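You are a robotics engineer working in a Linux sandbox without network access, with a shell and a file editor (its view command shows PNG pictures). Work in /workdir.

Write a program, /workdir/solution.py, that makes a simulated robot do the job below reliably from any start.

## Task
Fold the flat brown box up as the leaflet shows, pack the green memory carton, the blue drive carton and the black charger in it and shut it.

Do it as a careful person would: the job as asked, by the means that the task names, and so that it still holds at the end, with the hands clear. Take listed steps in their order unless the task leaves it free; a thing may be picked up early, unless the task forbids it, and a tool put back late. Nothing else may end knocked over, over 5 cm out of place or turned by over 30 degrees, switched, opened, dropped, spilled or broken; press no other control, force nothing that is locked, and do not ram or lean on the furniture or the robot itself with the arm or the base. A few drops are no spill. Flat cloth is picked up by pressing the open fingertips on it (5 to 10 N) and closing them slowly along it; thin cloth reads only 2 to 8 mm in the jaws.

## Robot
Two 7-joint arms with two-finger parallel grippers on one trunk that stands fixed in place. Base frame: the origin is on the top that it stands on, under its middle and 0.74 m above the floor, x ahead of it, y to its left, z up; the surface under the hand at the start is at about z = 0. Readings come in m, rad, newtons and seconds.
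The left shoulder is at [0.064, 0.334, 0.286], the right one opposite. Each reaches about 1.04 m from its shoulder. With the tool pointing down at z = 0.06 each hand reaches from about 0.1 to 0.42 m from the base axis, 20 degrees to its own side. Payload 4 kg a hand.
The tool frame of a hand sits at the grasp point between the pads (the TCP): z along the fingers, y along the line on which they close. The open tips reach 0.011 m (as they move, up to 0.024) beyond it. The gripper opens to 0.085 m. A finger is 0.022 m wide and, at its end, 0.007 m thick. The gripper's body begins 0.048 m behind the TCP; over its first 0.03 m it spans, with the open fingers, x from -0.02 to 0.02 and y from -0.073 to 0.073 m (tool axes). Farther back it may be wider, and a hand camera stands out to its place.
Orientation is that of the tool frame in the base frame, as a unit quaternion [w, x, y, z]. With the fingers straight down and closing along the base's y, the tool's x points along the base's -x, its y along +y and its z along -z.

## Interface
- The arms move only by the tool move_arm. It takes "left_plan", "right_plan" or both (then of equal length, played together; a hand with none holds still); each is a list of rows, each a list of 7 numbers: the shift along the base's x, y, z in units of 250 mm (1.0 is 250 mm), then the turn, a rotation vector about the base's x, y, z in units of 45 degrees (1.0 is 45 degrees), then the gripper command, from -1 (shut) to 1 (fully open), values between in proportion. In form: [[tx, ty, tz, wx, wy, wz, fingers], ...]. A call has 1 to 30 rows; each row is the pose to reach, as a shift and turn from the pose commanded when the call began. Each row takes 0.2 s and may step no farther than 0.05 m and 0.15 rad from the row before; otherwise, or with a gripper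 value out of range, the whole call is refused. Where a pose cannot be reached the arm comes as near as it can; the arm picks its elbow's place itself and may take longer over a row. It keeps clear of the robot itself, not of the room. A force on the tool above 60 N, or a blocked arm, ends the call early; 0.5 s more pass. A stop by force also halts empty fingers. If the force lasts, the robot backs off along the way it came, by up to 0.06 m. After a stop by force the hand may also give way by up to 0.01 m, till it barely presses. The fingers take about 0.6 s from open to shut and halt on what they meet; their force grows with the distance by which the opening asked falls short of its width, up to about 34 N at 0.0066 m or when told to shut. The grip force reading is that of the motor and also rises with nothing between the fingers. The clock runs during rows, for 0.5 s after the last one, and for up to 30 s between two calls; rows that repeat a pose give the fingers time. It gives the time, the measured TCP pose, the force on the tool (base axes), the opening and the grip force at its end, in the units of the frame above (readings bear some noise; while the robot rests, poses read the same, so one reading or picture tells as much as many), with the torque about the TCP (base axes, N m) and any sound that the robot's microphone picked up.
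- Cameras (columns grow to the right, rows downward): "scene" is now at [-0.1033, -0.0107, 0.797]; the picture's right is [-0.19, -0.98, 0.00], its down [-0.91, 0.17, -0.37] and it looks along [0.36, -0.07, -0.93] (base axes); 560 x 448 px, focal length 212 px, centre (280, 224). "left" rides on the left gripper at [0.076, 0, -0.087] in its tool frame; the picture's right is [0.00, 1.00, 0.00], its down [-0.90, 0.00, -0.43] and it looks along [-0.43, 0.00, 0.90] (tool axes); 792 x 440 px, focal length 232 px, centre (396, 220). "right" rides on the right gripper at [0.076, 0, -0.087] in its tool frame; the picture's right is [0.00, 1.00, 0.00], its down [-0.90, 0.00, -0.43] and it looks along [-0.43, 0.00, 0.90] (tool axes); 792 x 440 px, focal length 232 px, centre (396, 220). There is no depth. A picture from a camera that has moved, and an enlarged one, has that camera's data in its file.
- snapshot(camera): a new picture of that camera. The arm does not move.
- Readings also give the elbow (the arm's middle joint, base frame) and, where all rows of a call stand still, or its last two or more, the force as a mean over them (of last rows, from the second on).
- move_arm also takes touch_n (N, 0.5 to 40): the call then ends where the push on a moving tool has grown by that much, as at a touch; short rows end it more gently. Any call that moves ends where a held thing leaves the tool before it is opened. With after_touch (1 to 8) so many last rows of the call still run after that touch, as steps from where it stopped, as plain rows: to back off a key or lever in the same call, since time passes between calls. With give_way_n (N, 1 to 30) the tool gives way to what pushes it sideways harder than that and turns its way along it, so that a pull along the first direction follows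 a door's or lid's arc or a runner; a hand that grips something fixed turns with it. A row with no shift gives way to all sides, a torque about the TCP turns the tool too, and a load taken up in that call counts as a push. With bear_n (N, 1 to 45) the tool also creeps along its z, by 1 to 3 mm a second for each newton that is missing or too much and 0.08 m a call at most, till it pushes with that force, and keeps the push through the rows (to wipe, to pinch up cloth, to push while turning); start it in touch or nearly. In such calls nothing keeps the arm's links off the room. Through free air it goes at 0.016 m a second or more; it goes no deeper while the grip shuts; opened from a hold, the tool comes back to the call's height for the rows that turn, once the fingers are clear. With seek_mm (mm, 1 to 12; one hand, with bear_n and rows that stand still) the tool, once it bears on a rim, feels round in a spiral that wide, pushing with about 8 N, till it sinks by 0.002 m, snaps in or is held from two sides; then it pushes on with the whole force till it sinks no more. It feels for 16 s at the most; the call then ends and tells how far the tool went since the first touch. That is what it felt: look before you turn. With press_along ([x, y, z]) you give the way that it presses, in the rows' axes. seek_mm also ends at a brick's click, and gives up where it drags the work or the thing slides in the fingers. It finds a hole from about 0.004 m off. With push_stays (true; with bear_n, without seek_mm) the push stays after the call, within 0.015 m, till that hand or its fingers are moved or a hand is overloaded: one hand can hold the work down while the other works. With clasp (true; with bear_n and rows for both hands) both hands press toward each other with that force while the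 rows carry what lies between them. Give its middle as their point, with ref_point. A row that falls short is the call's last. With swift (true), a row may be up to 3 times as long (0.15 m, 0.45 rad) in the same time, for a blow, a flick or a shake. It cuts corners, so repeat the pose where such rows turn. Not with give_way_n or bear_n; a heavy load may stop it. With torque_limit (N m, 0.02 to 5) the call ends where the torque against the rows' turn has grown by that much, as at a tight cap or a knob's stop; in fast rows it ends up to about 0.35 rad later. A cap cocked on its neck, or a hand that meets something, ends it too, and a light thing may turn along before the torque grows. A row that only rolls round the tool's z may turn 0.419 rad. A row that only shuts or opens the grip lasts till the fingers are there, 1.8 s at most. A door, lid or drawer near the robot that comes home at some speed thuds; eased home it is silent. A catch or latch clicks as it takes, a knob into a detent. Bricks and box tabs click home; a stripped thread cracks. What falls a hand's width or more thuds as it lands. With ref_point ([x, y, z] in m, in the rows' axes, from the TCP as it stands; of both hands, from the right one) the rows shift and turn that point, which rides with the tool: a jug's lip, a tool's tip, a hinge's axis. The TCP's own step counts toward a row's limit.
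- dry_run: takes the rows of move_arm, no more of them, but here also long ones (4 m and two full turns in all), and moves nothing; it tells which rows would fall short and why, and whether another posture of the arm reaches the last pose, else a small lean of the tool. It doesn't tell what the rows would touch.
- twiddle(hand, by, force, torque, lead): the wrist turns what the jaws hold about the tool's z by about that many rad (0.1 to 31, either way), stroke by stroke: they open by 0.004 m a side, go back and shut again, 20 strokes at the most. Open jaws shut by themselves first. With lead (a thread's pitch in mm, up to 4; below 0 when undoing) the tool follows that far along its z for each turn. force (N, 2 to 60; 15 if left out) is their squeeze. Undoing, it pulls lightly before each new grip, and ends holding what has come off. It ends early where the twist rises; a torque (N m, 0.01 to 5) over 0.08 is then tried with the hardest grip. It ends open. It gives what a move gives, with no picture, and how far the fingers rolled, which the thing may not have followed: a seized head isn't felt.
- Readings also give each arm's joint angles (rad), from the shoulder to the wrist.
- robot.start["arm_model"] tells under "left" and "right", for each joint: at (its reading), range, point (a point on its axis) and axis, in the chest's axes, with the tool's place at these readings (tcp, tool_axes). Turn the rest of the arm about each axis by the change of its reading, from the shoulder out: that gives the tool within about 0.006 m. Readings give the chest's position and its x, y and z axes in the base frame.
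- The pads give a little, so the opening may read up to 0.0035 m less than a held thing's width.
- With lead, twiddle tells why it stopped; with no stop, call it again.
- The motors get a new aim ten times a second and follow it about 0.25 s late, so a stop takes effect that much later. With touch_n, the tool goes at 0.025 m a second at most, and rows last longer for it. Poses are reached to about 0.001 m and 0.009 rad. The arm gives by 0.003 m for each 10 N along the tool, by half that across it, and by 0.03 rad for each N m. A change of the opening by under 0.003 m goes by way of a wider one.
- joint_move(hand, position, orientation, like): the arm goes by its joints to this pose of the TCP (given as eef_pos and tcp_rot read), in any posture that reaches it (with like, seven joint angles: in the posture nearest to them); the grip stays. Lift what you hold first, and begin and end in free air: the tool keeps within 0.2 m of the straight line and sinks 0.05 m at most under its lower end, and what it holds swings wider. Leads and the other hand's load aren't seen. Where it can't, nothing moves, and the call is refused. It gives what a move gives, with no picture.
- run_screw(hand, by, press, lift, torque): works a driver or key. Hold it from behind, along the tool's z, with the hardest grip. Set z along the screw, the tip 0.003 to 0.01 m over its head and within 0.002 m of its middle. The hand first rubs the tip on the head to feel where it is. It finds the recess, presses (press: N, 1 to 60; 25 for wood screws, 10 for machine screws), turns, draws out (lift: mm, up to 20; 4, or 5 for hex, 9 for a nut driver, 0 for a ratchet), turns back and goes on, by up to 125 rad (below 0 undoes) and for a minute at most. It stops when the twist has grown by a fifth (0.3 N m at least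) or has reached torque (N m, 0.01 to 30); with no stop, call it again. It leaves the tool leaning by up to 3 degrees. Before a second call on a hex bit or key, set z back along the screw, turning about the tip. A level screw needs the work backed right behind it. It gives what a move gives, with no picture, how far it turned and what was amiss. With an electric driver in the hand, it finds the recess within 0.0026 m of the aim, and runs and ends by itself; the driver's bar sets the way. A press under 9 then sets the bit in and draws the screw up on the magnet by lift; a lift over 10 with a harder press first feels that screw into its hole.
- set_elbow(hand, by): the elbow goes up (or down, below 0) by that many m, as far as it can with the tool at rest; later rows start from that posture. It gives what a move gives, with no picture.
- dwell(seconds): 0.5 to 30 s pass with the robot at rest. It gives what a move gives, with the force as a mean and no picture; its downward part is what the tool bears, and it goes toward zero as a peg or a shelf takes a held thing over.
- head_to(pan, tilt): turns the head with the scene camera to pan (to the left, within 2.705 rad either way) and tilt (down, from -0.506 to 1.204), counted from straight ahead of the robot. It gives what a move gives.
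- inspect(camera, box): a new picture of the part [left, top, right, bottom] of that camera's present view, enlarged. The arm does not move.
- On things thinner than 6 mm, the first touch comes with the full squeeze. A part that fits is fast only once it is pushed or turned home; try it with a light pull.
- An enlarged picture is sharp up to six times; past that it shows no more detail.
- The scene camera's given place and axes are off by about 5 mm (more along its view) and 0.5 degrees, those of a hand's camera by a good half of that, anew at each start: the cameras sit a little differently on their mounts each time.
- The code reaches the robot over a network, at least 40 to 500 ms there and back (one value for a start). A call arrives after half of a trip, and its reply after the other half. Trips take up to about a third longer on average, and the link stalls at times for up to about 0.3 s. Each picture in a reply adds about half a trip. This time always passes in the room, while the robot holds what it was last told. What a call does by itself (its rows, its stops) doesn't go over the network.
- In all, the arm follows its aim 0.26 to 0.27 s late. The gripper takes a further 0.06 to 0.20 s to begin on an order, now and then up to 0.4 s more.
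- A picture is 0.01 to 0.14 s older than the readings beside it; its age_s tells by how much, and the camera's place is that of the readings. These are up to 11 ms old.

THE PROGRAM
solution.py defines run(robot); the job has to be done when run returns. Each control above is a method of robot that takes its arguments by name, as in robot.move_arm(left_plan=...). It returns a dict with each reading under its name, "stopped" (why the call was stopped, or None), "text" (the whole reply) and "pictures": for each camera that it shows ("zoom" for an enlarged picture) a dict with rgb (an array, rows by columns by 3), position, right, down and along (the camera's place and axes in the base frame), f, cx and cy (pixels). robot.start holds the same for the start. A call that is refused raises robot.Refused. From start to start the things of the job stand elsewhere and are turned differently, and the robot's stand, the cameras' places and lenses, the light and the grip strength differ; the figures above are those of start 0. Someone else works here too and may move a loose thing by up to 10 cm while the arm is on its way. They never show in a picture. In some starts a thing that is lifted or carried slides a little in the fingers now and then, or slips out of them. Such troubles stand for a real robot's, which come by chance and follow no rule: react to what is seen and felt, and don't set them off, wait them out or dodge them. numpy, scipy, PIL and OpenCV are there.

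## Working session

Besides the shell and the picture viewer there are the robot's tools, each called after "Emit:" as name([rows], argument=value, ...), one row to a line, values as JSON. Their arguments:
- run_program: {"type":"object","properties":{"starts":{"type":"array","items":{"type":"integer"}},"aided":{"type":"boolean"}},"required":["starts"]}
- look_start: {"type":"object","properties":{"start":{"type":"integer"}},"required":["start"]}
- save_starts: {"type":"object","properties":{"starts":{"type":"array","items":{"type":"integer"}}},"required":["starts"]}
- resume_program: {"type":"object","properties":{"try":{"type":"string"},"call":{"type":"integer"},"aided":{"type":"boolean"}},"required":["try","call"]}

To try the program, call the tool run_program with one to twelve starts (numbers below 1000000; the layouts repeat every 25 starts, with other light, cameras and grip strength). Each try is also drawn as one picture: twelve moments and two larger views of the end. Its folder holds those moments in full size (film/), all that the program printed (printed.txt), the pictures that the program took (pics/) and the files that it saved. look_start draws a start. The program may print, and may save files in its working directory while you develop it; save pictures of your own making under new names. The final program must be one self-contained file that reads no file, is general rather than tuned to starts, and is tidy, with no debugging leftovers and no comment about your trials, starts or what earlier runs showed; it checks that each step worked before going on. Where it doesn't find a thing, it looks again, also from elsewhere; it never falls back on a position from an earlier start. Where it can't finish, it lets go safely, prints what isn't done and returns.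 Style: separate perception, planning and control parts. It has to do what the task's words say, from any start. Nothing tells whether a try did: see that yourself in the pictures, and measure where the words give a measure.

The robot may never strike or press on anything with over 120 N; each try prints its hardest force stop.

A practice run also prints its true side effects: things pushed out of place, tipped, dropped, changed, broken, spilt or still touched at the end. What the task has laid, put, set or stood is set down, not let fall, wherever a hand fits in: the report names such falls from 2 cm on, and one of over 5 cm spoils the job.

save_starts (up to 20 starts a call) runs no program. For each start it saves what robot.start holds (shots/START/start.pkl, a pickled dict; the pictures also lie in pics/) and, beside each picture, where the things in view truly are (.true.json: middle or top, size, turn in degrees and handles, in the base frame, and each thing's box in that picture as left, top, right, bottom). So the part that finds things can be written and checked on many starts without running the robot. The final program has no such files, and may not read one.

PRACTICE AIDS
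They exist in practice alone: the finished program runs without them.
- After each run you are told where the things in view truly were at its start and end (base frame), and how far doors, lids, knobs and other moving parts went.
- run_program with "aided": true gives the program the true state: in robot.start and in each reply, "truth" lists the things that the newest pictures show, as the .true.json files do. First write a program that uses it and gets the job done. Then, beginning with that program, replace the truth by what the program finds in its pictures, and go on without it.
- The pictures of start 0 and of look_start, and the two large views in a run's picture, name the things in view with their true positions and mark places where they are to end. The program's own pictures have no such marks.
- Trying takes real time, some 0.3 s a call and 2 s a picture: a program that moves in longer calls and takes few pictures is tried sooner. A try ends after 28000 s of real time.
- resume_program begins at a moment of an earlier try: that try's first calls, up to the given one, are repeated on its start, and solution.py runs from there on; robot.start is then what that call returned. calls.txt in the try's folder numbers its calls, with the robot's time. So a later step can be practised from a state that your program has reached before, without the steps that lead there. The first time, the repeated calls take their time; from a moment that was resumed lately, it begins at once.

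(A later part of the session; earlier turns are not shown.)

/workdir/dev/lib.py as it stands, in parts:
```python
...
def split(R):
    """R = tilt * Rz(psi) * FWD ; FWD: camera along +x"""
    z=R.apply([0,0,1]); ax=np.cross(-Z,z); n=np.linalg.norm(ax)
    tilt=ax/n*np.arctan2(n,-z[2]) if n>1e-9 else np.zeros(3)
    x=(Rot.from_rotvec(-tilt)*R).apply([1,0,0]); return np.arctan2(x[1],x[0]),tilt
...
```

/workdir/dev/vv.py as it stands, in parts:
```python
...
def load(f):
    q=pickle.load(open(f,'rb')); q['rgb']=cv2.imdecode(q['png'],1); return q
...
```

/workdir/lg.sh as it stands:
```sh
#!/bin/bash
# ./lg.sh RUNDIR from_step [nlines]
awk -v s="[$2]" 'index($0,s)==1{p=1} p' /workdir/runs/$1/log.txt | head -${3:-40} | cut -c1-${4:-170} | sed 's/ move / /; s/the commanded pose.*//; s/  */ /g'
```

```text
truly, parts that move: hole punch lever turns from 0 (shut) to 16 (open) degrees: -0 at the start, -0 to -0 on the way, -0 at the end; flat brown box lid flap turns from 90 (shut) to 0 (open) degrees: 0 at the start, 0 to 110.9 on the way, 58 at the end; flat brown box left lid wing turns from 90 (shut) to 0 (open) degrees: 0 at the start, 0 to 160.3 on the way, 94.5 at the end; flat brown box lid turns from 90 (shut) to 0 (open) degrees: -0 at the start, -0.3 to 5.6 on the way, -0.1 at the end; flat brown box right lid wing turns from 90 (shut) to 0 (open) degrees: 0 at the start, 0 to 155.3 on the way, 91.5 at the end; flat brown box right back ear turns from 90 (shut) to 0 (open) degrees: 0 at the start, -8 to 147.2 on the way, 84.9 at the end; flat brown box back wall turns from 90 (shut) to 0 (open) degrees: -0 at the start, -0.2 to 37.2 on the way, 37.2 at the end; flat brown box left back ear turns from 90 (shut) to 0 (open) degrees: 0 at the start, -7.2 to 153.3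 on the way, 88.4 at the end
roll the inner wall over and latch it: the inner wall has slipped up between the fingers
DROP blue  [ 16. -58.  94.] -> [ 14. -46.  45.] 9.0 48 #416
pack the blue drive carton: forced
pack the blue drive carton: the blue drive carton does not lie as it did
pack the blue drive carton: the blue drive carton does not lie as it did
pack the blue drive carton: the blue drive carton does not lie as it did
pack the blue drive carton: the blue drive carton does not lie as it did
pack the blue drive carton: the blue drive carton does not lie as it did
FAILED at 17

start 143: the program ran to its end; ended at 1127 s after 497 calls; force stops 0; side effects: blue drive carton was let fall 4 cm into its place; picture: runs/066_start143/film.png
truly, at the start (base frame, m): flat brown box middle [0.156, -0.06, 0.002], turned -95.0 degrees; green memory carton middle [0.163, 0.216, 0.009], turned 134.0 degrees; flat brown box inside top [0.157, -0.06, 0.003], turned -95.0 degrees; blue drive carton middle [0.175, 0.363, 0.009], turned 102.0 degrees; black charger middle [0.169, -0.266, 0.012], turned -64.0 degrees; leaflet middle [0.532, -0.068, 0.133], turned -92.0 degrees; flat brown box lid flap middle [0.408, -0.082, 0.002], turned to 0.0 degrees (shut 90.0, open 0.0); flat brown box lid middle [0.328, -0.075, 0.002], turned to -0.0 degrees (shut 90.0, open 0.0); duct tape middle [0.53, 0.41, 0.024], turned -90.0 degrees; flat brown box right lid wing middle [0.321, -0.188, 0.002], turned to 0.0 degrees (shut 90.0, open 0.0); flat brown box left lid wing middle [0.341, 0.038, 0.002], turned to 0.0 degrees (shut 90.0, open 0.0); flat brown box back wall middle [0.245, -0.068, 0.002], turned to -0.0 degrees (shut 90.0, open 0.0); flat brown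 box right back ear middle [0.233, -0.191, 0.002], turned to 0.0 degrees (shut 90.0, open 0.0); rubber stamp middle [0.56, -0.35, 0.039], turned -110.0 degrees; flat brown box left back ear middle [0.254, 0.056, 0.002], turned to 0.0 degrees (shut 90.0, open 0.0); small screwdriver middle [0.231, 0.539, 0.076], turned -90.0 degrees
truly, at the end (base frame, m): flat brown box middle [0.25, 0.12, 0.002], turned -179.0 degrees; green memory carton middle [0.193, 0.12, 0.012], turned 0.0 degrees; flat brown box inside top [0.25, 0.119, 0.003], turned -179.0 degrees; blue drive carton middle [0.261, 0.216, 0.036], turned 1.0 degrees; black charger middle [0.303, -0.308, 0.012], turned 89.0 degrees; flat brown box wall top middle [0.249, 0.184, 0.047], turned to 89.3 degrees (shut 90.0, open 0.0); flat brown box front wall middle [0.249, 0.187, 0.024], turned to 89.4 degrees (shut 90.0, open 0.0); flat brown box inner wall middle [0.249, 0.18, 0.025], turned to 89.8 degrees (shut 90.0, open 0.0); flat brown box left side middle [0.351, 0.122, 0.024], turned to 90.1 degrees (shut 90.0, open 0.0); flat brown box lid flap middle [0.253, -0.069, 0.128], turned to 66.6 degrees (shut 90.0, open 0.0); flat brown box left lid wing middle [0.349, -0.017, 0.086], turned to 89.1 degrees (shut 90.0, open 0.0); rubber stamp middle [0.56, -0.35, 0.039], turned -110.0 degrees; flat brown box left back ear middle [0.327, 0.057, 0.024], turned to 87.9 degrees (shut 90.0, open 0.0); leaflet middle [0.532, -0.068, 0.133], turned -92.0 degrees; duct tape middle [0.53, 0.41, 0.024], turned -90.0 degrees; flat brown box lid middle [0.252, -0.027, 0.071], turned to -0.2 degrees (shut 90.0, open 0.0)
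truly, parts that move: flat brown box lid flap turns from 90 (shut) to 0 (open) degrees: 0 at the start, 0 to 115.4 on the way, 66.6 at the end; flat brown box lid turns from 90 (shut) to 0 (open) degrees: -0 at the start, -0.2 to 3 on the way, -0.2 at the end; flat brown box right lid wing turns from 90 (shut) to 0 (open) degrees: 0 at the start, 0 to 155.5 on the way, 91.9 at the end; flat brown box left lid wing turns from 90 (shut) to 0 (open) degrees: 0 at the start, 0 to 151.3 on the way, 89.1 at the end; flat brown box back wall turns from 90 (shut) to 0 (open) degrees: -0 at the start, -0.2 to 43.6 on the way, 40.7 at the end; flat brown box right back ear turns from 90 (shut) to 0 (open) degrees: 0 at the start, -3.1 to 149.5 on the way, 86.5 at the end; flat brown box left back ear turns from 90 (shut) to 0 (open) degrees: 0 at the start, -4.8 to 151.6 on the way, 87.9 at the end; flat brown box right side turns from 90 (shut) to 0 (open) degrees: 0 at the start, 0 to 136 on the way, 89.1 at the end
clear the bench: the item came down on something
DROP green [-30. -68.  95.] -> [-29. -98.  34.] 1.0 39 #417
pack the green memory carton: forced
pack the green memory carton: the green memory carton does not lie as it did
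DROP blue  [ 23. -78.  94.] -> [ 13. -96.  36.] 1.0 39 #454
pack the blue drive carton: forced
pack the blue drive carton: the blue drive carton does not lie as it did
pack the blue drive carton: the blue drive carton does not lie as it did
pack the blue drive carton: the blue drive carton does not lie as it did
pack the blue drive carton: the blue drive carton does not lie as it did
pack the blue drive carton: the blue drive carton does not lie as it did
FAILED at 17

start 120: the program ran to its end; ended at 908 s after 450 calls; force stops 0; side effects: order charger was dropped, not set down; black charger was let fall 16 cm into its place; picture: runs/066_start120/film.png
truly, at the start (base frame, m): flat brown box middle [0.142, 0.035, 0.002], turned -89.0 degrees; green memory carton middle [0.276, 0.434, 0.009], turned 126.0 degrees; flat brown box inside top [0.144, 0.035, 0.003], turned -89.0 degrees; blue drive carton middle [0.285, 0.317, 0.009], turned 18.0 degrees; black charger middle [0.027, -0.154, 0.012], turned -66.0 degrees; leaflet middle [0.533, 0.099, 0.133], turned -92.0 degrees; flat brown box lid flap middle [0.395, 0.039, 0.002], turned to 0.0 degrees (shut 90.0, open 0.0); flat brown box lid middle [0.316, 0.038, 0.002], turned to -0.0 degrees (shut 90.0, open 0.0); flat brown box right lid wing middle [0.32, -0.076, 0.002], turned to 0.0 degrees (shut 90.0, open 0.0); flat brown box left lid wing middle [0.317, 0.151, 0.002], turned to 0.0 degrees (shut 90.0, open 0.0); flat brown box back wall middle [0.232, 0.036, 0.002], turned to -0.0 degrees (shut 90.0, open 0.0); duct tape middle [0.53, 0.51, 0.024], turned -90.0 degrees; flat brown box right back ear middle [0.233, -0.088, 0.002], turned to 0.0 degrees (shut 90.0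, open 0.0); flat brown box left back ear middle [0.229, 0.16, 0.002], turned to 0.0 degrees (shut 90.0, open 0.0); screwdriver stand middle [0.23, 0.64, 0.023], turned -90.0 degrees; flat brown box right side middle [0.144, -0.089, 0.002], turned to 0.0 degrees (shut 90.0, open 0.0)
truly, at the end (base frame, m): flat brown box middle [0.227, 0.119, 0.002], turned -179.0 degrees; green memory carton middle [0.17, 0.115, 0.012], turned -7.0 degrees; flat brown box inside top [0.227, 0.117, 0.003], turned -179.0 degrees; blue drive carton middle [0.213, 0.127, 0.012], turned -10.0 degrees; black charger middle [0.249, 0.069, 0.02], turned -62.0 degrees; flat brown box wall top middle [0.227, 0.182, 0.046], turned to 92.0 degrees (shut 90.0, open 0.0); flat brown box left side middle [0.328, 0.12, 0.024], turned to 91.7 degrees (shut 90.0, open 0.0); flat brown box front wall middle [0.227, 0.185, 0.024], turned to 89.4 degrees (shut 90.0, open 0.0); flat brown box lid flap middle [0.23, -0.103, 0.086], turned to 64.9 degrees (shut 90.0, open 0.0); flat brown box inner wall middle [0.227, 0.178, 0.024], turned to 87.1 degrees (shut 90.0, open 0.0); hole punch lever middle [0.52, -0.391, 0.058], turned to -0.0 degrees (shut 0.0, open 16.0); leaflet middle [0.533, 0.099, 0.133], turned -92.0 degrees; rubber stamp middle [0.56, -0.25, 0.039], turned -110.0 degrees; flat brown box left lid wing middle [0.326, -0.041, 0.061], turned to 89.9 degrees (shut 90.0, open 0.0); hole punch middle [0.53, -0.39, 0.019], turned -82.0 degrees; flat brown box left back ear middle [0.304, 0.055, 0.023], turned to 87.2 degrees (shut 90.0, open 0.0)
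truly, parts that move: flat brown box lid flap turns from 90 (shut) to 0 (open) degrees: 0 at the start, 0 to 113.4 on the way, 64.9 at the end; flat brown box lid turns from 90 (shut) to 0 (open) degrees: -0 at the start, -0.9 to 1.9 on the way, -0.9 at the end; flat brown box right lid wing turns from 90 (shut) to 0 (open) degrees: 0 at the start, 0 to 152.8 on the way, 90 at the end; flat brown box left lid wing turns from 90 (shut) to 0 (open) degrees: 0 at the start, 0 to 153.2 on the way, 89.9 at the end; flat brown box back wall turns from 90 (shut) to 0 (open) degrees: -0 at the start, -0.3 to 52.1 on the way, 24 at the end; flat brown box right back ear turns from 90 (shut) to 0 (open) degrees: 0 at the start, -3 to 149.4 on the way, 86.5 at the end; flat brown box left back ear turns from 90 (shut) to 0 (open) degrees: 0 at the start, -1.3 to 153.9 on the way, 87.2 at the end; flat brown box right side turns from 90 (shut) to 0 (open) degrees: 0 at the start, 0 to 135.9 on the way, 89.4 at the end
DROP black [ 51.  64. 210.] -> [14. 52. 20.] -60.0 7 #399
pack the black charger: forced
pack the black charger: the fingers came down on something by the green memory carton
pack the black charger: the fingers came down on something by the green memory carton
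pack the black charger: the fingers came down on something by the green memory carton
pack the black charger: the fingers came down on something by the green memory carton
pack the black charger: the fingers came down on something by the green memory carton
FAILED at 18

start 116: the program ran to its end; ended at 806 s after 426 calls; force stops 0; side effects: none; picture: runs/066_start116/film.png
truly, at the start (base frame, m): flat brown box middle [0.248, -0.078, 0.002], turned 62.0 degrees; green memory carton middle [0.166, -0.291, 0.009], turned -49.0 degrees; flat brown box inside top [0.247, -0.077, 0.003], turned 62.0 degrees; blue drive carton middle [0.009, -0.194, 0.009], turned -44.0 degrees; black charger middle [0.197, 0.227, 0.012], turned 13.0 degrees; flat brown box right front ear middle [0.387, -0.011, 0.002], turned to -0.0 degrees (shut 90.0, open 0.0); flat brown box inner wall middle [0.373, -0.143, 0.002], turned to -0.0 degrees (shut 90.0, open 0.0); flat brown box wall top middle [0.35, -0.131, 0.002], turned to -0.0 degrees (shut 90.0, open 0.0); flat brown box right side middle [0.306, 0.032, 0.002], turned to 0.0 degrees (shut 90.0, open 0.0); flat brown box front wall middle [0.327, -0.119, 0.002], turned to -0.0 degrees (shut 90.0, open 0.0); flat brown box left front ear middle [0.272, -0.231, 0.002], turned to -0.0 degrees (shut 90.0, open 0.0); flat brown box right back ear middle [0.227, 0.073, 0.002], turned to 0.0 degrees (shut 90.0, open 0.0)
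truly, at the end (base frame, m): flat brown box inside top [0.254, -0.122, 0.003], turned 2.0 degrees; flat brown box wall top middle [0.256, -0.187, 0.047], turned to 88.7 degrees (shut 90.0, open 0.0); flat brown box front wall middle [0.256, -0.191, 0.024], turned to 89.3 degrees (shut 90.0, open 0.0); flat brown box inner wall middle [0.256, -0.183, 0.025], turned to 90.4 degrees (shut 90.0, open 0.0); flat brown box lid flap middle [0.256, -0.179, 0.026], turned to 85.9 degrees (shut 90.0, open 0.0); flat brown box right lid wing middle [0.351, -0.117, 0.029], turned to 89.7 degrees (shut 90.0, open 0.0); flat brown box right side middle [0.356, -0.121, 0.024], turned to 90.1 degrees (shut 90.0, open 0.0); flat brown box lid middle [0.254, -0.117, 0.045], turned to 93.7 degrees (shut 90.0, open 0.0); flat brown box back wall middle [0.253, -0.056, 0.024], turned to 87.2 degrees (shut 90.0, open 0.0); flat brown box left lid wing middle [0.157, -0.122, 0.029], turned to 90.5 degrees (shut 90.0, open 0.0); flat brown box left side middle [0.153, -0.126, 0.024], turned to 89.5 degrees (shut 90.0, open 0.0); screw rack middle [0.24, -0.605, 0.007], turned 90.0 degrees; small screwdriver middle [0.12, -0.589, 0.076], turned 90.0 degrees; screwdriver stand middle [0.12, -0.59, 0.023], turned 90.0 degrees
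truly, parts that move: flat brown box right front ear turns from 90 (shut) to 0 (open) degrees: -0 at the start, -5.8 to 147.1 on the way, 89.6 at the end; flat brown box inner wall turns from 90 (shut) to 0 (open) degrees: -0 at the start, -5.3 to 110.9 on the way, 90.4 at the end; flat brown box wall top turns from 90 (shut) to 0 (open) degrees: -0 at the start, -0 to 99 on the way, 88.7 at the end; flat brown box right side turns from 90 (shut) to 0 (open) degrees: 0 at the start, 0 to 137.2 on the way, 90.1 at the end; flat brown box front wall turns from 90 (shut) to 0 (open) degrees: -0 at the start, -0.1 to 91.3 on the way, 89.3 at the end; flat brown box left front ear turns from 90 (shut) to 0 (open) degrees: -0 at the start, -0.8 to 146.6 on the way, 89.6 at the end; flat brown box right back ear turns from 90 (shut) to 0 (open) degrees: 0 at the start, -5.7 to 149.3 on the way, 89.4 at the end; flat brown box left side turns from 90 (shut) to 0 (open) degrees: 0 at the start, 0 to 134.6 on the way, 89.5 at the end
DONE t806 r779 {'iw': 90.4, 'bw': 87.2, 'l': 93.7, 'lf': 85.9}

start 121: the program ran to its end; ended at 1004 s after 525 calls; force stops 0; side effects: none; picture: runs/066_start121/film.png
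truly, at the start (base frame, m): flat brown box middle [0.226, -0.075, 0.002], turned 86.0 degrees; green memory carton middle [0.286, -0.289, 0.009], turned 174.0 degrees; flat brown box inside top [0.224, -0.075, 0.003], turned 86.0 degrees; blue drive carton middle [0.186, -0.314, 0.009], turned 177.0 degrees; black charger middle [0.243, 0.182, 0.012], turned -90.0 degrees; flat brown box right front ear middle [0.326, 0.042, 0.002], turned to -0.0 degrees (shut 90.0, open 0.0); flat brown box inner wall middle [0.366, -0.085, 0.002], turned to 0.0 degrees (shut 90.0, open 0.0); flat brown box wall top middle [0.341, -0.083, 0.002], turned to -0.0 degrees (shut 90.0, open 0.0); flat brown box front wall middle [0.315, -0.081, 0.002], turned to -0.0 degrees (shut 90.0, open 0.0); flat brown box right side middle [0.235, 0.049, 0.002], turned to 0.0 degrees (shut 90.0, open 0.0); flat brown box left front ear middle [0.309, -0.205, 0.002], turned to -0.0 degrees (shut 90.0, open 0.0); flat brown box right back ear middle [0.146, 0.055, 0.002], turned to 0.0 degrees (shut 90.0, open 0.0); flat brown box back wall middle [0.137, -0.069, 0.002], turned to -0.0 degrees (shut 90.0, open 0.0); flat brown box left side middle [0.217, -0.199, 0.002], turned to 0.0 degrees (shut 90.0, open 0.0); flat brown box left back ear middle [0.129, -0.192, 0.002], turned to 0.0 degrees (shut 90.0, open 0.0); flat brown box right lid wing middle [0.058, 0.051, 0.002], turned to 0.0 degrees (shut 90.0, open 0.0)
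truly, at the end (base frame, m): flat brown box middle [0.246, -0.126, 0.002], turned -3.0 degrees; flat brown box inside top [0.246, -0.124, 0.003], turned -3.0 degrees; flat brown box wall top middle [0.242, -0.189, 0.046], turned to 92.7 degrees (shut 90.0, open 0.0); flat brown box right side middle [0.347, -0.131, 0.024], turned to 90.0 degrees (shut 90.0, open 0.0); flat brown box right lid wing middle [0.343, -0.128, 0.026], turned to 87.7 degrees (shut 90.0, open 0.0); flat brown box front wall middle [0.242, -0.193, 0.024], turned to 89.4 degrees (shut 90.0, open 0.0); flat brown box inner wall middle [0.243, -0.186, 0.024], turned to 86.4 degrees (shut 90.0, open 0.0); flat brown box lid flap middle [0.243, -0.182, 0.022], turned to 86.9 degrees (shut 90.0, open 0.0); flat brown box lid middle [0.246, -0.121, 0.043], turned to 93.2 degrees (shut 90.0, open 0.0); flat brown box back wall middle [0.249, -0.059, 0.024], turned to 89.9 degrees (shut 90.0, open 0.0); flat brown box left lid wing middle [0.15, -0.118, 0.026], turned to 94.1 degrees (shut 90.0, open 0.0); flat brown box left side middle [0.144, -0.121, 0.024], turned to 89.5 degrees (shut 90.0, open 0.0); screw rack middle [0.24, -0.605, 0.007], turned 90.0 degrees; small screwdriver middle [0.12, -0.589, 0.076], turned 90.0 degrees; screwdriver stand middle [0.12, -0.59, 0.023], turned 90.0 degrees
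truly, parts that move: flat brown box right front ear turns from 90 (shut) to 0 (open) degrees: -0 at the start, -5.5 to 145.2 on the way, 89.6 at the end; flat brown box inner wall turns from 90 (shut) to 0 (open) degrees: 0 at the start, -6.9 to 109.4 on the way, 86.4 at the end; flat brown box wall top turns from 90 (shut) to 0 (open) degrees: -0 at the start, -0 to 97.4 on the way, 92.7 at the end; flat brown box front wall turns from 90 (shut) to 0 (open) degrees: -0 at the start, -0.1 to 92.3 on the way, 89.4 at the end; flat brown box right side turns from 90 (shut) to 0 (open) degrees: 0 at the start, 0 to 137.1 on the way, 90 at the end; flat brown box left front ear turns from 90 (shut) to 0 (open) degrees: -0 at the start, -3.7 to 146.8 on the way, 89.6 at the end; flat brown box right back ear turns from 90 (shut) to 0 (open) degrees: 0 at the start, -5.5 to 151.8 on the way, 89.6 at the end; flat brown box back wall turns from 90 (shut) to 0 (open) degrees: -0 at the start, -0.3 to 90.6 on the way, 89.9 at the end
DROP black [ 51. 131. 212.] -> [ 54. 157.  15.] -155.0 0 #399
pack the black charger: forced
pack the black charger: the fingers came down on something by the blue drive carton
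pack the black charger: the black charger does not lie in its place
DONE t1004 r971 {'iw': 86.4, 'bw': 89.9, 'l': 93.2, 'lf': 86.9}

start 124: the program ran to its end; ended at 1306 s after 544 calls; force stops 0; side effects: order charger was dropped, not set down; black charger was let fall 16 cm into its place; picture: runs/066_start124/film.png
truly, at the start (base frame, m): flat brown box middle [0.23, -0.005, 0.002], turned 66.0 degrees; green memory carton middle [0.208, -0.256, 0.009], turned -42.0 degrees; flat brown box inside top [0.228, -0.005, 0.003], turned 66.0 degrees; blue drive carton middle [0.041, -0.156, 0.009], turned -31.0 degrees; black charger middle [0.178, 0.257, 0.012], turned -73.0 degrees; flat brown box right front ear middle [0.364, 0.072, 0.002], turned to -0.0 degrees (shut 90.0, open 0.0); flat brown box right side middle [0.28, 0.109, 0.002], turned to 0.0 degrees (shut 90.0, open 0.0); flat brown box inner wall middle [0.359, -0.062, 0.002], turned to -0.0 degrees (shut 90.0, open 0.0); flat brown box wall top middle [0.335, -0.051, 0.002], turned to -0.0 degrees (shut 90.0, open 0.0); flat brown box front wall middle [0.312, -0.041, 0.002], turned to -0.0 degrees (shut 90.0, open 0.0); flat brown box left front ear middle [0.264, -0.156, 0.002], turned to -0.0 degrees (shut 90.0, open 0.0); flat brown box right back ear middle [0.198, 0.144, 0.002], turned to 0.0 degrees (shut 90.0, open 0.0); flat brown box back wall middle [0.148, 0.031, 0.002], turned to -0.0 degrees (shut 90.0, open 0.0); flat brown box left side middle [0.18, -0.119, 0.002], turned to 0.0 degrees (shut 90.0, open 0.0); flat brown box right lid wing middle [0.114, 0.17, 0.002], turned to 0.0 degrees (shut 90.0, open 0.0); screw rack middle [0.19, -0.555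, 0.007], turned 90.0 degrees
truly, at the end (base frame, m): flat brown box middle [0.254, -0.102, 0.027], turned -1.0 degrees; green memory carton middle [0.201, -0.081, 0.03], turned -1.0 degrees; flat brown box inside top [0.254, -0.1, 0.027], turned -1.0 degrees; blue drive carton middle [0.256, -0.079, 0.029], turned -179.0 degrees; black charger middle [0.287, 0.073, 0.024], turned -96.0 degrees; flat brown box wall top middle [0.253, -0.144, 0.092], turned to 89.1 degrees (shut 90.0, open 0.0); flat brown box front wall middle [0.253, -0.155, 0.073], turned to 89.3 degrees (shut 90.0, open 0.0); flat brown box right side middle [0.356, -0.096, 0.048], turned to 90.4 degrees (shut 90.0, open 0.0); flat brown box lid flap middle [0.26, 0.139, 0.016], turned to 53.8 degrees (shut 90.0, open 0.0); flat brown box right lid wing middle [0.356, 0.067, 0.018], turned to 87.9 degrees (shut 90.0, open 0.0); flat brown box right back ear middle [0.332, -0.036, 0.023], turned to 87.0 degrees (shut 90.0, open 0.0); flat brown box lid middle [0.258, 0.066, 0.002], turned to -0.1 degrees (shut 90.0, open 0.0); flat brown box left side middle [0.153, -0.091, 0.048], turned to 89.1 degrees (shut 90.0, open 0.0); flat brown box left lid wing middle [0.162, 0.072, 0.018], turned to 92.5 degrees (shut 90.0, open 0.0); flat brown box back wall middle [0.256, -0.018, 0.002], turned to 22.1 degrees (shut 90.0, open 0.0); flat brown box left back ear middle [0.179, -0.032, 0.024], turned to 87.8 degrees (shut 90.0, open 0.0)
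truly, parts that move: flat brown box right front ear turns from 90 (shut) to 0 (open) degrees: -0 at the start, -6.7 to 147 on the way, 89.6 at the end; flat brown box right side turns from 90 (shut) to 0 (open) degrees: 0 at the start, 0 to 137.6 on the way, 90.4 at the end; flat brown box inner wall turns from 90 (shut) to 0 (open) degrees: -0 at the start, -6.5 to 109.3 on the way, 90 at the end; flat brown box wall top turns from 90 (shut) to 0 (open) degrees: -0 at the start, -0 to 97.7 on the way, 89.1 at the end; flat brown box front wall turns from 90 (shut) to 0 (open) degrees: -0 at the start, -0 to 92.9 on the way, 89.3 at the end; flat brown box left front ear turns from 90 (shut) to 0 (open) degrees: -0 at the start, -1.3 to 149.9 on the way, 89.6 at the end; flat brown box right back ear turns from 90 (shut) to 0 (open) degrees: 0 at the start, -6.6 to 150.1 on the way, 87 at the end; flat brown box back wall turns from 90 (shut) to 0 (open) degrees: -0 at the start, -0.4 to 41.8 on the way, 22.1 at the end
clear the bench: a move was stopped: stopped in row 7 (left hand): the held thing left the tool; the commanded pose is now the measured one
clear the bench: a move was stopped: stopped in row 25 (left hand): the arm was blocked (upper arm on something outside); the commanded pose is now the measured one
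DROP black [ 49. 195. 209.] -> [ 32. 187.  24.] -92.0 90 #497
pack the black charger: forced
pack the black charger: the black charger does not lie as it did
pack the black charger: the black charger does not lie as it did
pack the black charger: the black charger does not lie as it did
pack the black charger: the black charger does not lie as it did
pack the black charger: the black charger is not square in the fingers
FAILED at 18

start 107: the program ran to its end; ended at 1231 s after 586 calls; force stops 0; side effects: pressed on wallx+ with the arm or base; picture: runs/066_start107/film.png
truly, at the start (base frame, m): flat brown box middle [0.209, 0.06, 0.002], turned 96.0 degrees; green memory carton middle [0.183, -0.207, 0.009], turned -156.0 degrees; flat brown box inside top [0.207, 0.06, 0.003], turned 96.0 degrees; blue drive carton middle [0.061, -0.209, 0.009], turned -80.0 degrees; black charger middle [0.19, 0.451, 0.012], turned -146.0 degrees; flat brown box right front ear middle [0.287, 0.193, 0.002], turned to -0.0 degrees (shut 90.0, open 0.0); flat brown box left front ear middle [0.313, -0.053, 0.002], turned to -0.0 degrees (shut 90.0, open 0.0); flat brown box inner wall middle [0.349, 0.075, 0.002], turned to -0.0 degrees (shut 90.0, open 0.0); flat brown box wall top middle [0.324, 0.072, 0.002], turned to -0.0 degrees (shut 90.0, open 0.0); flat brown box front wall middle [0.298, 0.07, 0.002], turned to -0.0 degrees (shut 90.0, open 0.0); flat brown box left side middle [0.222, -0.063, 0.002], turned to 0.0 degrees (shut 90.0, open 0.0); flat brown box right side middle [0.196, 0.184, 0.002], turned to 0.0 degrees (shut 90.0, open 0.0); flat brown box left back ear middle [0.134, -0.072, 0.002], turned to 0.0 degrees (shut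 90.0, open 0.0)
truly, at the end (base frame, m): flat brown box middle [0.25, -0.12, 0.002], turned 0.0 degrees; green memory carton middle [0.197, -0.119, 0.012], turned -180.0 degrees; flat brown box inside top [0.25, -0.118, 0.003], turned 0.0 degrees; blue drive carton middle [0.266, -0.208, 0.04], turned -180.0 degrees; black charger middle [0.272, 0.332, 0.012], turned 45.0 degrees; flat brown box wall top middle [0.25, -0.183, 0.047], turned to 90.2 degrees (shut 90.0, open 0.0); flat brown box front wall middle [0.25, -0.187, 0.024], turned to 89.4 degrees (shut 90.0, open 0.0); flat brown box inner wall middle [0.25, -0.179, 0.024], turned to 88.9 degrees (shut 90.0, open 0.0); flat brown box right side middle [0.352, -0.12, 0.024], turned to 90.1 degrees (shut 90.0, open 0.0); flat brown box lid flap middle [0.25, 0.069, 0.129], turned to 64.2 degrees (shut 90.0, open 0.0); flat brown box right lid wing middle [0.347, 0.018, 0.086], turned to 90.0 degrees (shut 90.0, open 0.0); flat brown box right back ear middle [0.326, -0.056, 0.024], turned to 87.5 degrees (shut 90.0, open 0.0); flat brown box lid middle [0.25, 0.027, 0.072], turned to -0.2 degrees (shut 90.0, open 0.0); flat brown box left side middle [0.148, -0.12, 0.024], turned to 89.2 degrees (shut 90.0, open 0.0); flat brown box back wall middle [0.25, -0.036, 0.016], turned to 41.2 degrees (shut 90.0, open 0.0); screw rack middle [0.19, -0.455, 0.007], turned 90.0 degrees
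truly, parts that move: flat brown box right front ear turns from 90 (shut) to 0 (open) degrees: -0 at the start, -2.7 to 148.8 on the way, 89.6 at the end; flat brown box left front ear turns from 90 (shut) to 0 (open) degrees: -0 at the start, -4.8 to 147.1 on the way, 89.6 at the end; flat brown box inner wall turns from 90 (shut) to 0 (open) degrees: -0 at the start, -6.4 to 109.6 on the way, 88.9 at the end; flat brown box wall top turns from 90 (shut) to 0 (open) degrees: -0 at the start, -0 to 96.6 on the way, 90.2 at the end; flat brown box front wall turns from 90 (shut) to 0 (open) degrees: -0 at the start, -0.1 to 92 on the way, 89.4 at the end; flat brown box left side turns from 90 (shut) to 0 (open) degrees: 0 at the start, 0 to 136.8 on the way, 89.2 at the end; flat brown box right side turns from 90 (shut) to 0 (open) degrees: 0 at the start, 0 to 135.7 on the way, 90.1 at the end; flat brown box left back ear turns from 90 (shut) to 0 (open) degrees: 0 at the start, -4.8 to 151.6 on the way, 87.6 at the end
clear the bench: items still lie in the way
clear the bench: the item came down on something
clear the bench: a move was stopped: stopped in row 29 (left hand): the arm was blocked (upper arm on something outside); the commanded pose is now the measured one
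clear the bench: the fingers came down on something by the black charger
DROP blue  [ 15. -83.  94.] -> [ 14. -89.  40.] -180.0 46 #543
pack the blue drive carton: forced
pack the blue drive carton: the blue drive carton does not lie as it did
pack the blue drive carton: the blue drive carton does not lie as it did
pack the blue drive carton: the blue drive carton does not lie as it did
pack the blue drive carton: the blue drive carton does not lie as it did
pack the blue drive carton: the blue drive carton does not lie as it did
FAILED at 17

start 103: the program ran to its end; ended at 1140 s after 533 calls; force stops 0; side effects: none; picture: runs/066_start103/film.png
truly, at the start (base frame, m): flat brown box middle [0.271, -0.031, 0.002], turned 80.0 degrees; green memory carton middle [0.016, -0.199, 0.009], turned -125.0 degrees; flat brown box inside top [0.269, -0.03, 0.003], turned 80.0 degrees; blue drive carton middle [0.168, -0.406, 0.009], turned -4.0 degrees; black charger middle [0.204, 0.31, 0.012], turned 174.0 degrees; flat brown box right front ear middle [0.383, 0.075, 0.002], turned to -0.0 degrees (shut 90.0, open 0.0); flat brown box inner wall middle [0.409, -0.055, 0.002], turned to -0.0 degrees (shut 90.0, open 0.0); flat brown box wall top middle [0.384, -0.051, 0.002], turned to -0.0 degrees (shut 90.0, open 0.0); flat brown box front wall middle [0.359, -0.046, 0.002], turned to -0.0 degrees (shut 90.0, open 0.0); flat brown box right side middle [0.293, 0.091, 0.002], turned to 0.0 degrees (shut 90.0, open 0.0); flat brown box left front ear middle [0.339, -0.169, 0.002], turned to -0.0 degrees (shut 90.0, open 0.0); small screwdriver middle [0.12, -0.589, 0.076], turned 90.0 degrees; flat brown box left side middle [0.249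, -0.153, 0.002], turned to 0.0 degrees (shut 90.0, open 0.0)
truly, at the end (base frame, m): flat brown box inside top [0.253, -0.118, 0.003], turned 0.0 degrees; flat brown box wall top middle [0.252, -0.183, 0.047], turned to 86.8 degrees (shut 90.0, open 0.0); flat brown box front wall middle [0.252, -0.186, 0.024], turned to 89.4 degrees (shut 90.0, open 0.0); flat brown box inner wall middle [0.252, -0.179, 0.025], turned to 92.3 degrees (shut 90.0, open 0.0); flat brown box lid flap middle [0.252, -0.175, 0.025], turned to 85.5 degrees (shut 90.0, open 0.0); flat brown box right lid wing middle [0.35, -0.115, 0.028], turned to 88.0 degrees (shut 90.0, open 0.0); flat brown box right side middle [0.354, -0.12, 0.024], turned to 90.3 degrees (shut 90.0, open 0.0); flat brown box lid middle [0.253, -0.112, 0.045], turned to 94.0 degrees (shut 90.0, open 0.0); flat brown box back wall middle [0.253, -0.052, 0.024], turned to 87.3 degrees (shut 90.0, open 0.0); flat brown box left lid wing middle [0.156, -0.114, 0.028], turned to 91.2 degrees (shut 90.0, open 0.0); flat brown box left side middle [0.151, -0.119, 0.024], turned to 89.6 degrees (shut 90.0, open 0.0); screw rack middle [0.24, -0.605, 0.007], turned 90.0 degrees; small screwdriver middle [0.12, -0.589, 0.076], turned 90.0 degrees; screwdriver stand middle [0.12, -0.59, 0.023], turned 90.0 degrees
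truly, parts that move: flat brown box right front ear turns from 90 (shut) to 0 (open) degrees: -0 at the start, -6.4 to 148.3 on the way, 89.6 at the end; flat brown box inner wall turns from 90 (shut) to 0 (open) degrees: -0 at the start, -4.1 to 109.6 on the way, 92.3 at the end; flat brown box wall top turns from 90 (shut) to 0 (open) degrees: -0 at the start, -0 to 97.1 on the way, 86.8 at the end; flat brown box front wall turns from 90 (shut) to 0 (open) degrees: -0 at the start, -0.1 to 90.8 on the way, 89.4 at the end; flat brown box right side turns from 90 (shut) to 0 (open) degrees: 0 at the start, 0 to 137.5 on the way, 90.3 at the end; flat brown box left front ear turns from 90 (shut) to 0 (open) degrees: -0 at the start, -6.2 to 150.6 on the way, 89.6 at the end; flat brown box left side turns from 90 (shut) to 0 (open) degrees: 0 at the start, 0 to 137.4 on the way, 89.6 at the end; flat brown box right back ear turns from 90 (shut) to 0 (open) degrees: 0 at the start, -6.4 to 151.3 on the way, 89.4 at the end
clear the bench: a hand did not get to its place
roll the inner wall over and latch it: the inner wall has slipped up between the fingers
DROP black [ 53. 132. 208.] -> [ 56. 133.  15.] -148.0 0 #436
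pack the black charger: forced
pack the black charger: the fingers came down on something by the black charger
DONE t1139 r1089 {'iw': 92.3, 'bw': 87.3, 'l': 94.0, 'lf': 85.5}
```

```bash
cd /workdir; cat /tmp/mc6.txt; ./lg.sh 066_start107 2 110 150 | sed 's/| .*//; s/the force on the tool.*/T/' | awk '/^\[3\]/{exit} {print}' | grep -v ' look:'
```

```text
[2] #15 t29 r23 clear the bench
16 take:1668 l[183,459,88] F[0,0,0] g78.1 
18 take:1672 l[183,460,61] F[-1,0,0] g63.9 
19 take:1673 l[183,461,29] F[0,0,0] g63.9 
20 take:1675 l[183,461,29] F[0,0,0] g41.9 
21 set_down:1683 l[280,346,69] F[0,0,-2] g41.9 
22 set_down:1687 l[280,345,29] F[0,0,2] g41.9 stopped in row 10 (left hand): T
23 set_down:1690 l[280,345,29] F[0,0,0] g51.6 
24 set_down:1691 l[280,345,88] F[0,-1,0] g51.6 
 #28 look (209,60,95.9) err 0.1,0.3,-0.1
29 take:1668 l[277,321,88] F[0,-1,0] g77.7 
31 take:1672 l[280,325,62] F[0,-1,0] g63.6 
32 take:1673 l[281,324,30] F[1,1,0] g63.6 
33 take:1675 l[281,324,30] F[0,0,1] g41.8 
34 set_down:1683 l[281,322,70] F[-1,0,-2] g41.8 
35 set_down:1687 l[280,321,30] F[0,0,-1] g41.8 stopped in row 10 (left hand): T
36 set_down:1690 l[279,322,30] F[0,1,0] g51.7 
37 set_down:1691 l[279,321,91] F[-1,0,0] g51.7 
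 #41 look (209,60,95.9) err 0.2,0.3,-0.1
42 take:1668 l[277,320,88] F[0,0,0] g78.1 
44 take:1672 l[280,321,60] F[0,0,0] g64.3 
45 take:1673 l[280,322,30] F[0,1,0] g64.3 
46 take:1675 l[281,322,30] F[-1,1,1] g42.0 
47 set_down:1683 l[280,322,68] F[1,0,-2] g42.0 
48 set_down:1687 l[281,322,29] F[-1,0,2] g42.0 stopped in row 10 (left hand): T
49 set_down:1690 l[281,322,29] F[0,0,1] g51.8 
50 set_down:1691 l[280,322,89] F[0,0,0] g51.8 
 #54 look (209,60,95.9) err 0.1,0.3,-0.1
55 take:1668 l[281,343,88] F[0,0,1] g77.7 
57 take:1672 l[279,341,62] F[0,0,0] g63.4 
58 take:1673 l[279,341,29] F[1,0,0] g63.4 
59 take:1675 l[279,341,30] F[1,0,0] g42.1 
60 set_down:1683 l[280,344,69] F[0,1,-2] g42.1 
61 set_down:1687 l[280,342,29] F[0,0,0] g42.1 stopped in row 10 (left hand): T
62 set_down:1690 l[280,342,29] F[0,0,-1] g51.7 
63 set_down:1691 l[280,342,89] F[0,0,0] g51.7 
 #67 look (209,60,96.0) err 0.1,0.3,-0.0
68 take:1668 l[279,344,89] F[0,1,0] g78.2 
70 take:1672 l[279,341,60] F[0,0,0] g63.8 
71 take:1673 l[279,342,29] F[0,0,1] g63.8 
72 take:1675 l[280,342,29] F[-1,0,0] g42.1 
73 set_down:1683 l[280,343,68] F[0,0,-2] g42.1 
74 set_down:1687 l[281,342,29] F[0,1,-2] g42.1 stopped in row 10 (left hand): T
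75 set_down:1690 l[281,342,29] F[0,-1,0] g51.6 
76 set_down:1691 l[281,342,90] F[0,1,-1] g51.6 
 #80 look (209,60,95.9) err 0.2,0.3,-0.1
81 take:1668 l[278,322,88] F[0,0,-1] g77.7 
83 take:1672 l[282,323,62] F[-1,0,0] g63.9 
84 take:1673 l[283,323,29] F[0,1,0] g63.9 
85 take:1675 l[283,323,30] F[0,-1,0] g41.9 
86 set_down:1683 l[280,320,70] F[0,0,-1] g41.9 
87 set_down:1687 l[280,322,30] F[0,-1,0] g41.9 stopped in row 10 (left hand): T
88 set_down:1690 l[280,322,30] F[0,0,0] g51.4 
89 set_down:1691 l[281,322,90] F[1,0,1] g51.4 
90 let_go:1624 l[280,322,90] F[0,0,0] g67.7 
91 let_go:1625 l[280,298,134] F[0,0,0] g67.7 
92 let_go:1630 l[360,270,210] F[0,1,0] g0.0 
 #95 look (209,60,95.9) err 0.2,0.3,-0.1
96 take:1668 l[280,322,88] F[0,-1,1] g78.0 
98 take:1672 l[282,323,60] F[0,0,0] g64.0 
99 take:1673 l[282,322,29] F[0,0,-1] g64.0 
100 take:1675 l[282,322,29] F[1,1,1] g41.7 
101 set_down:1683 l[280,321,69] F[1,0,-1] g41.7 
102 set_down:1687 l[280,322,29] F[1,1,0] g41.7 stopped in row 10 (left hand): T
103 set_down:1690 l[280,322,29] F[0,0,-1] g51.4 
104 set_down:1691 l[280,322,89] F[0,0,0] g51.4 
 #108 look (209,60,95.9) err 0.1,0.4,-0.1
109 take:1668 l[278,321,89] F[0,0,0] g78.6 
111 take:1672 l[281,323,61] F[1,-1,0] g64.4 
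112 take:1673 l[281,323,29] F[0,-1,0] g64.4 
113 take:1675 l[281,323,29] F[0,0,0] g41.9 
114 set_down:1683 l[280,343,69] F[0,0,-2] g41.9 
115 set_down:1687 l[279,353,50] F[0,0,-3] g41.9 stopped in row 6 (left hand): the arm was blocked (upper arm on someth 
116 set_down:1683 l[282,322,69] F[0,1,-2] g41.9 
117 set_down:1687 l[280,324,29] F[0,-1,-1] g41.9 stopped in row 10 (left hand): T
118 set_down:1690 l[280,324,29] F[0,0,0] g51.6 
119 set_down:1691 l[281,323,89] F[-1,0,0] g51.6 
120 let_go:1624 l[281,323,88] F[0,0,0] g67.6 
121 let_go:1625 l[281,300,133] F[0,-1,0] g67.6 
122 let_go:1630 l[361,270,210] F[0,-1,0] g0.2 
 #125 look (209,60,95.9) err 0.1,0.3,-0.1
126 take:1668 l[279,320,89] F[1,0,1] g78.2 
128 take:1672 l[281,323,61] F[0,1,0] g64.4 
129 take:1673 l[281,323,28] F[0,-1,0] g64.4 
130 take:1675 l[282,323,29] F[0,0,1] g42.2 
131 set_down:1683 l[280,343,69] F[0,0,-3] g42.2 
132 set_down:1687 l[280,342,29] F[0,1,0] g42.2 stopped in row 10 (left hand): T
133 set_down:1690 l[280,342,29] F[0,0,0] g51.6 
134 set_down:1691 l[280,342,89] F[0,0,0] g51.6 
 #139 look (209,60,95.9) err 0.2,0.3,-0.1
140 take:1668 l[278,320,89] F[1,0,0] g77.5 
142 take:1672 l[281,324,61] F[0,0,1] g63.7 
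143 take:1673 l[280,324,28] F[0,0,1] g63.7 
144 take:1675 l[280,324,28] F[0,0,0] g42.1 
145 set_down:1683 l[282,343,68] F[0,0,-2] g42.1 stopped in row 29 (left hand): the arm was blocked (upper arm on somet 
146 set_down:1683 l[281,324,69] F[0,0,-2] g42.1 
147 set_down:1687 l[280,324,28] F[0,0,1] g42.1 stopped in row 10 (left hand): T
148 set_down:1690 l[280,324,28] F[0,-1,-1] g51.8 
149 set_down:1691 l[280,325,89] F[0,0,0] g51.8 
150 let_go:1624 l[280,325,89] F[1,-1,0] g67.6 
151 let_go:1625 l[280,301,133] F[0,1,-1] g67.6 
152 let_go:1630 l[361,270,210] F[0,0,0] g0.2 
```

```bash
cd /workdir; ./lg.sh 066_start124 2 110 150 | sed 's/| .*//; s/the force on the tool.*/T/' | awk '/^\[3\]/{exit} {print}' | grep -v ' look:' | head -50; echo;  ./lg.sh 066_start143 2 110 150 | sed 's/| .*//; s/the force on the tool.*/T/' | awk '/^\[3\]/{exit} {print}' | grep -v ' look:' | head -30
```

```text
[2] #15 t32 r29 clear the bench
16 take:1668 r[211,-246,90] F[0,0,0] g76.0 
18 take:1672 r[214,-248,55] F[1,0,0] g61.9 
19 take:1673 r[215,-250,29] F[0,1,0] g61.9 
20 take:1675 r[215,-250,29] F[1,0,1] g39.2 
21 set_down:1683 r[308,-378,68] F[-1,0,-1] g39.2 
22 set_down:1687 r[310,-378,29] F[0,0,1] g39.2 stopped in row 10 (right hand): T
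23 set_down:1690 r[310,-377,30] F[0,0,0] g49.0 
24 set_down:1691 r[310,-376,89] F[1,1,0] g49.0 
 #28 look (230,-5,66.3) err 0.1,-0.4,0.3
29 take:1668 l[187,258,89] F[0,0,1] g78.1 
31 take:1672 l[189,260,61] F[1,0,1] g64.1 
32 take:1673 l[188,260,29] F[0,0,0] g64.1 
33 take:1675 l[188,260,29] F[0,1,0] g41.9 
34 set_down:1683 l[219,287,70] F[0,1,0] g0.2 stopped in row 7 (left hand): the held thing left the tool; the comman 
35 let_go:1630 l[362,269,210] F[1,0,-1] g0.2 
 #38 look (230,-5,66.3) err 0.2,-0.3,0.3
39 take:1668 l[187,262,88] F[0,0,0] g78.2 
41 take:1672 l[190,264,63] F[0,-1,1] g64.1 
42 take:1673 l[189,265,30] F[1,0,0] g64.1 
43 take:1675 l[188,265,31] F[0,0,0] g41.7 
44 set_down:1683 l[280,347,70] F[1,0,-2] g41.7 
45 set_down:1687 l[280,343,31] F[0,0,0] g41.7 stopped in row 10 (left hand): T
46 set_down:1690 l[280,344,30] F[0,0,0] g51.0 
47 set_down:1691 l[280,344,89] F[0,0,-1] g51.0 
 #51 look (230,-5,66.3) err 0.2,-0.4,0.3
52 take:1668 l[278,319,88] F[1,0,0] g78.2 
54 take:1672 l[280,322,61] F[1,0,0] g64.2 
55 take:1673 l[279,322,28] F[0,0,0] g64.2 
56 take:1675 l[279,322,28] F[1,1,-1] g42.0 
57 set_down:1683 l[281,322,68] F[-1,-1,-2] g42.0 
58 set_down:1687 l[279,321,28] F[0,0,-1] g42.0 stopped in row 10 (left hand): T
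59 set_down:1690 l[279,320,28] F[0,0,0] g51.1 
60 set_down:1691 l[280,320,89] F[0,0,0] g51.1 
 #64 look (230,-5,66.3) err 0.2,-0.4,0.3
65 take:1668 l[276,318,89] F[0,0,0] g78.1 
67 take:1672 l[281,320,60] F[0,0,0] g64.2 
68 take:1673 l[280,321,29] F[0,-1,0] g64.2 
69 take:1675 l[280,321,29] F[1,-1,0] g42.1 
70 set_down:1683 l[282,323,69] F[0,0,-1] g42.1 
71 set_down:1687 l[280,321,29] F[0,0,0] g42.1 stopped in row 10 (left hand): T
72 set_down:1690 l[280,321,29] F[0,1,0] g51.3 
73 set_down:1691 l[279,320,90] F[1,0,0] g51.3 
 #77 look (230,-5,66.3) err 0.1,-0.4,0.3
78 take:1668 l[276,339,87] F[0,0,0] g78.1 
80 take:1672 l[278,339,61] F[1,0,0] g63.7 
81 take:1673 l[280,339,30] F[0,0,0] g63.7 
82 take:1675 l[280,339,30] F[0,1,0] g42.0 
83 set_down:1683 l[281,343,70] F[0,0,-2] g42.0 
84 set_down:1687 l[280,342,30] F[1,0,2] g42.0 stopped in row 10 (left hand): T

[2] #15 t31 r29 clear the bench
16 locate:1593 r[331,-340,200] F[0,0,0] g0.1 
18 locate:1595 r[360,-269,211] F[0,0,0] g0.1 
19 locate:1593 l[331,339,201] F[0,0,0] g0.0 
21 locate:1595 l[359,270,209] F[0,0,1] g0.0 
22 take:1668 l[186,368,91] F[0,0,0] g71.7 
24 take:1672 l[188,364,57] F[0,-1,0] g57.5 
25 take:1673 l[188,362,28] F[0,0,0] g57.5 
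26 take:1675 l[188,362,29] F[0,0,1] g35.7 
27 set_down:1683 l[301,375,67] F[1,0,0] g35.7 
28 set_down:1687 l[301,374,29] F[0,0,1] g35.7 stopped in row 10 (left hand): T
29 set_down:1690 l[302,373,28] F[0,0,0] g44.6 
30 set_down:1691 l[302,373,89] F[0,1,0] g44.6 
 #34 look (155,60,-85.2) err -0.7,0.2,-0.2
35 take:1668 r[172,-263,88] F[-1,0,0] g78.2 
37 take:1672 r[176,-262,62] F[0,0,0] g63.7 
38 take:1673 r[175,-260,30] F[0,0,-1] g63.7 
39 take:1675 r[175,-260,30] F[0,1,1] g42.1 
40 set_down:1683 r[301,-320,69] F[0,0,-2] g42.1 
41 set_down:1687 r[299,-322,30] F[0,1,-2] g42.1 stopped in row 10 (right hand): T
42 set_down:1690 r[300,-322,30] F[0,0,0] g51.8 
43 set_down:1691 r[300,-322,88] F[0,0,0] g51.8 
 #47 look (155,60,-85.2) err -0.7,0.2,-0.2
48 take:1668 r[301,-332,90] F[0,0,0] g77.6 
50 take:1672 r[307,-329,63] F[0,-1,0] g64.1 
51 take:1673 r[306,-327,30] F[1,0,0] g64.1 
52 take:1675 r[305,-327,32] F[0,0,3] g43.7 
53 set_down:1683 r[302,-306,67] F[0,0,-1] g43.7 
54 set_down:1687 r[300,-307,34] F[0,0,-1] g43.7 stopped in row 9 (right hand): T
55 set_down:1690 r[300,-308,34] F[0,1,1] g50.9 
```

```bash
cd /workdir; pkill -f mc.py
python3 - <<'E'
import glob,re,os
d={}
for r in sorted(glob.glob('/workdir/runs/06[0-9]*')):
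    n=int(r.split('start')[1]); 
    if glob.glob(r+'/v/*.look'): d.setdefault(n%25,[]).append(os.path.basename(r))
for k in range(25): print(k,d.get(k,[])[-2:])
E
ls runs/066_start107/v | head -14 | tr '\n' ' '; python3 -c "
import pickle;s=pickle.load(open('/workdir/runs/066_start107/state/02.pkl','rb'));print(s.keys(),s['n'],s['rest'])"
```

```text
0 ['066_start100']
1 ['060_start1', '065_start101']
2 ['063_start102', '064_start102']
3 ['062_start3', '066_start103']
4 ['062_start104']
5 ['065_start105', '066_start105']
6 ['062_start106']
7 ['060_start7', '066_start107']
8 ['062_start108', '066_start133']
9 ['062_start109']
10 ['063_start110']
11 ['063_start111']
12 ['063_start112', '064_start112']
13 ['063_start113']
14 ['064_start114', '065_start114']
15 ['063_start115']
16 ['065_start116', '066_start116']
17 ['064_start117', '065_start117']
18 ['063_start118', '066_start143']
19 ['064_start119']
20 ['062_start20', '066_start120']
21 ['065_start121', '066_start121']
22 ['064_start122']
23 ['064_start123', '065_start123']
24 ['065_start124', '066_start124']
0004.pkl 0006.pkl 0007.pkl 0008.pkl 0010.pkl 0013.pkl 0017.pkl 0026.pkl 0027.pkl 0028.look 0028.pkl 0030.pkl 0039.pkl 0040.pkl dict_keys(['mir', 'sounds', 'gaps', 'rest', 'box', 'cam', 'places', 'n', 'T']) 15 {'window': [163, 168, 395, 313], 'walls': array([[  0.25      , -50.804     ,   0.2       ,  50.        ],
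       [  0.25      ,  50.716     ,   0.2       ,  50.        ],
       [-47.05963104,   0.        , -17.10100717,  50.        ]]), 'latched': False}
```

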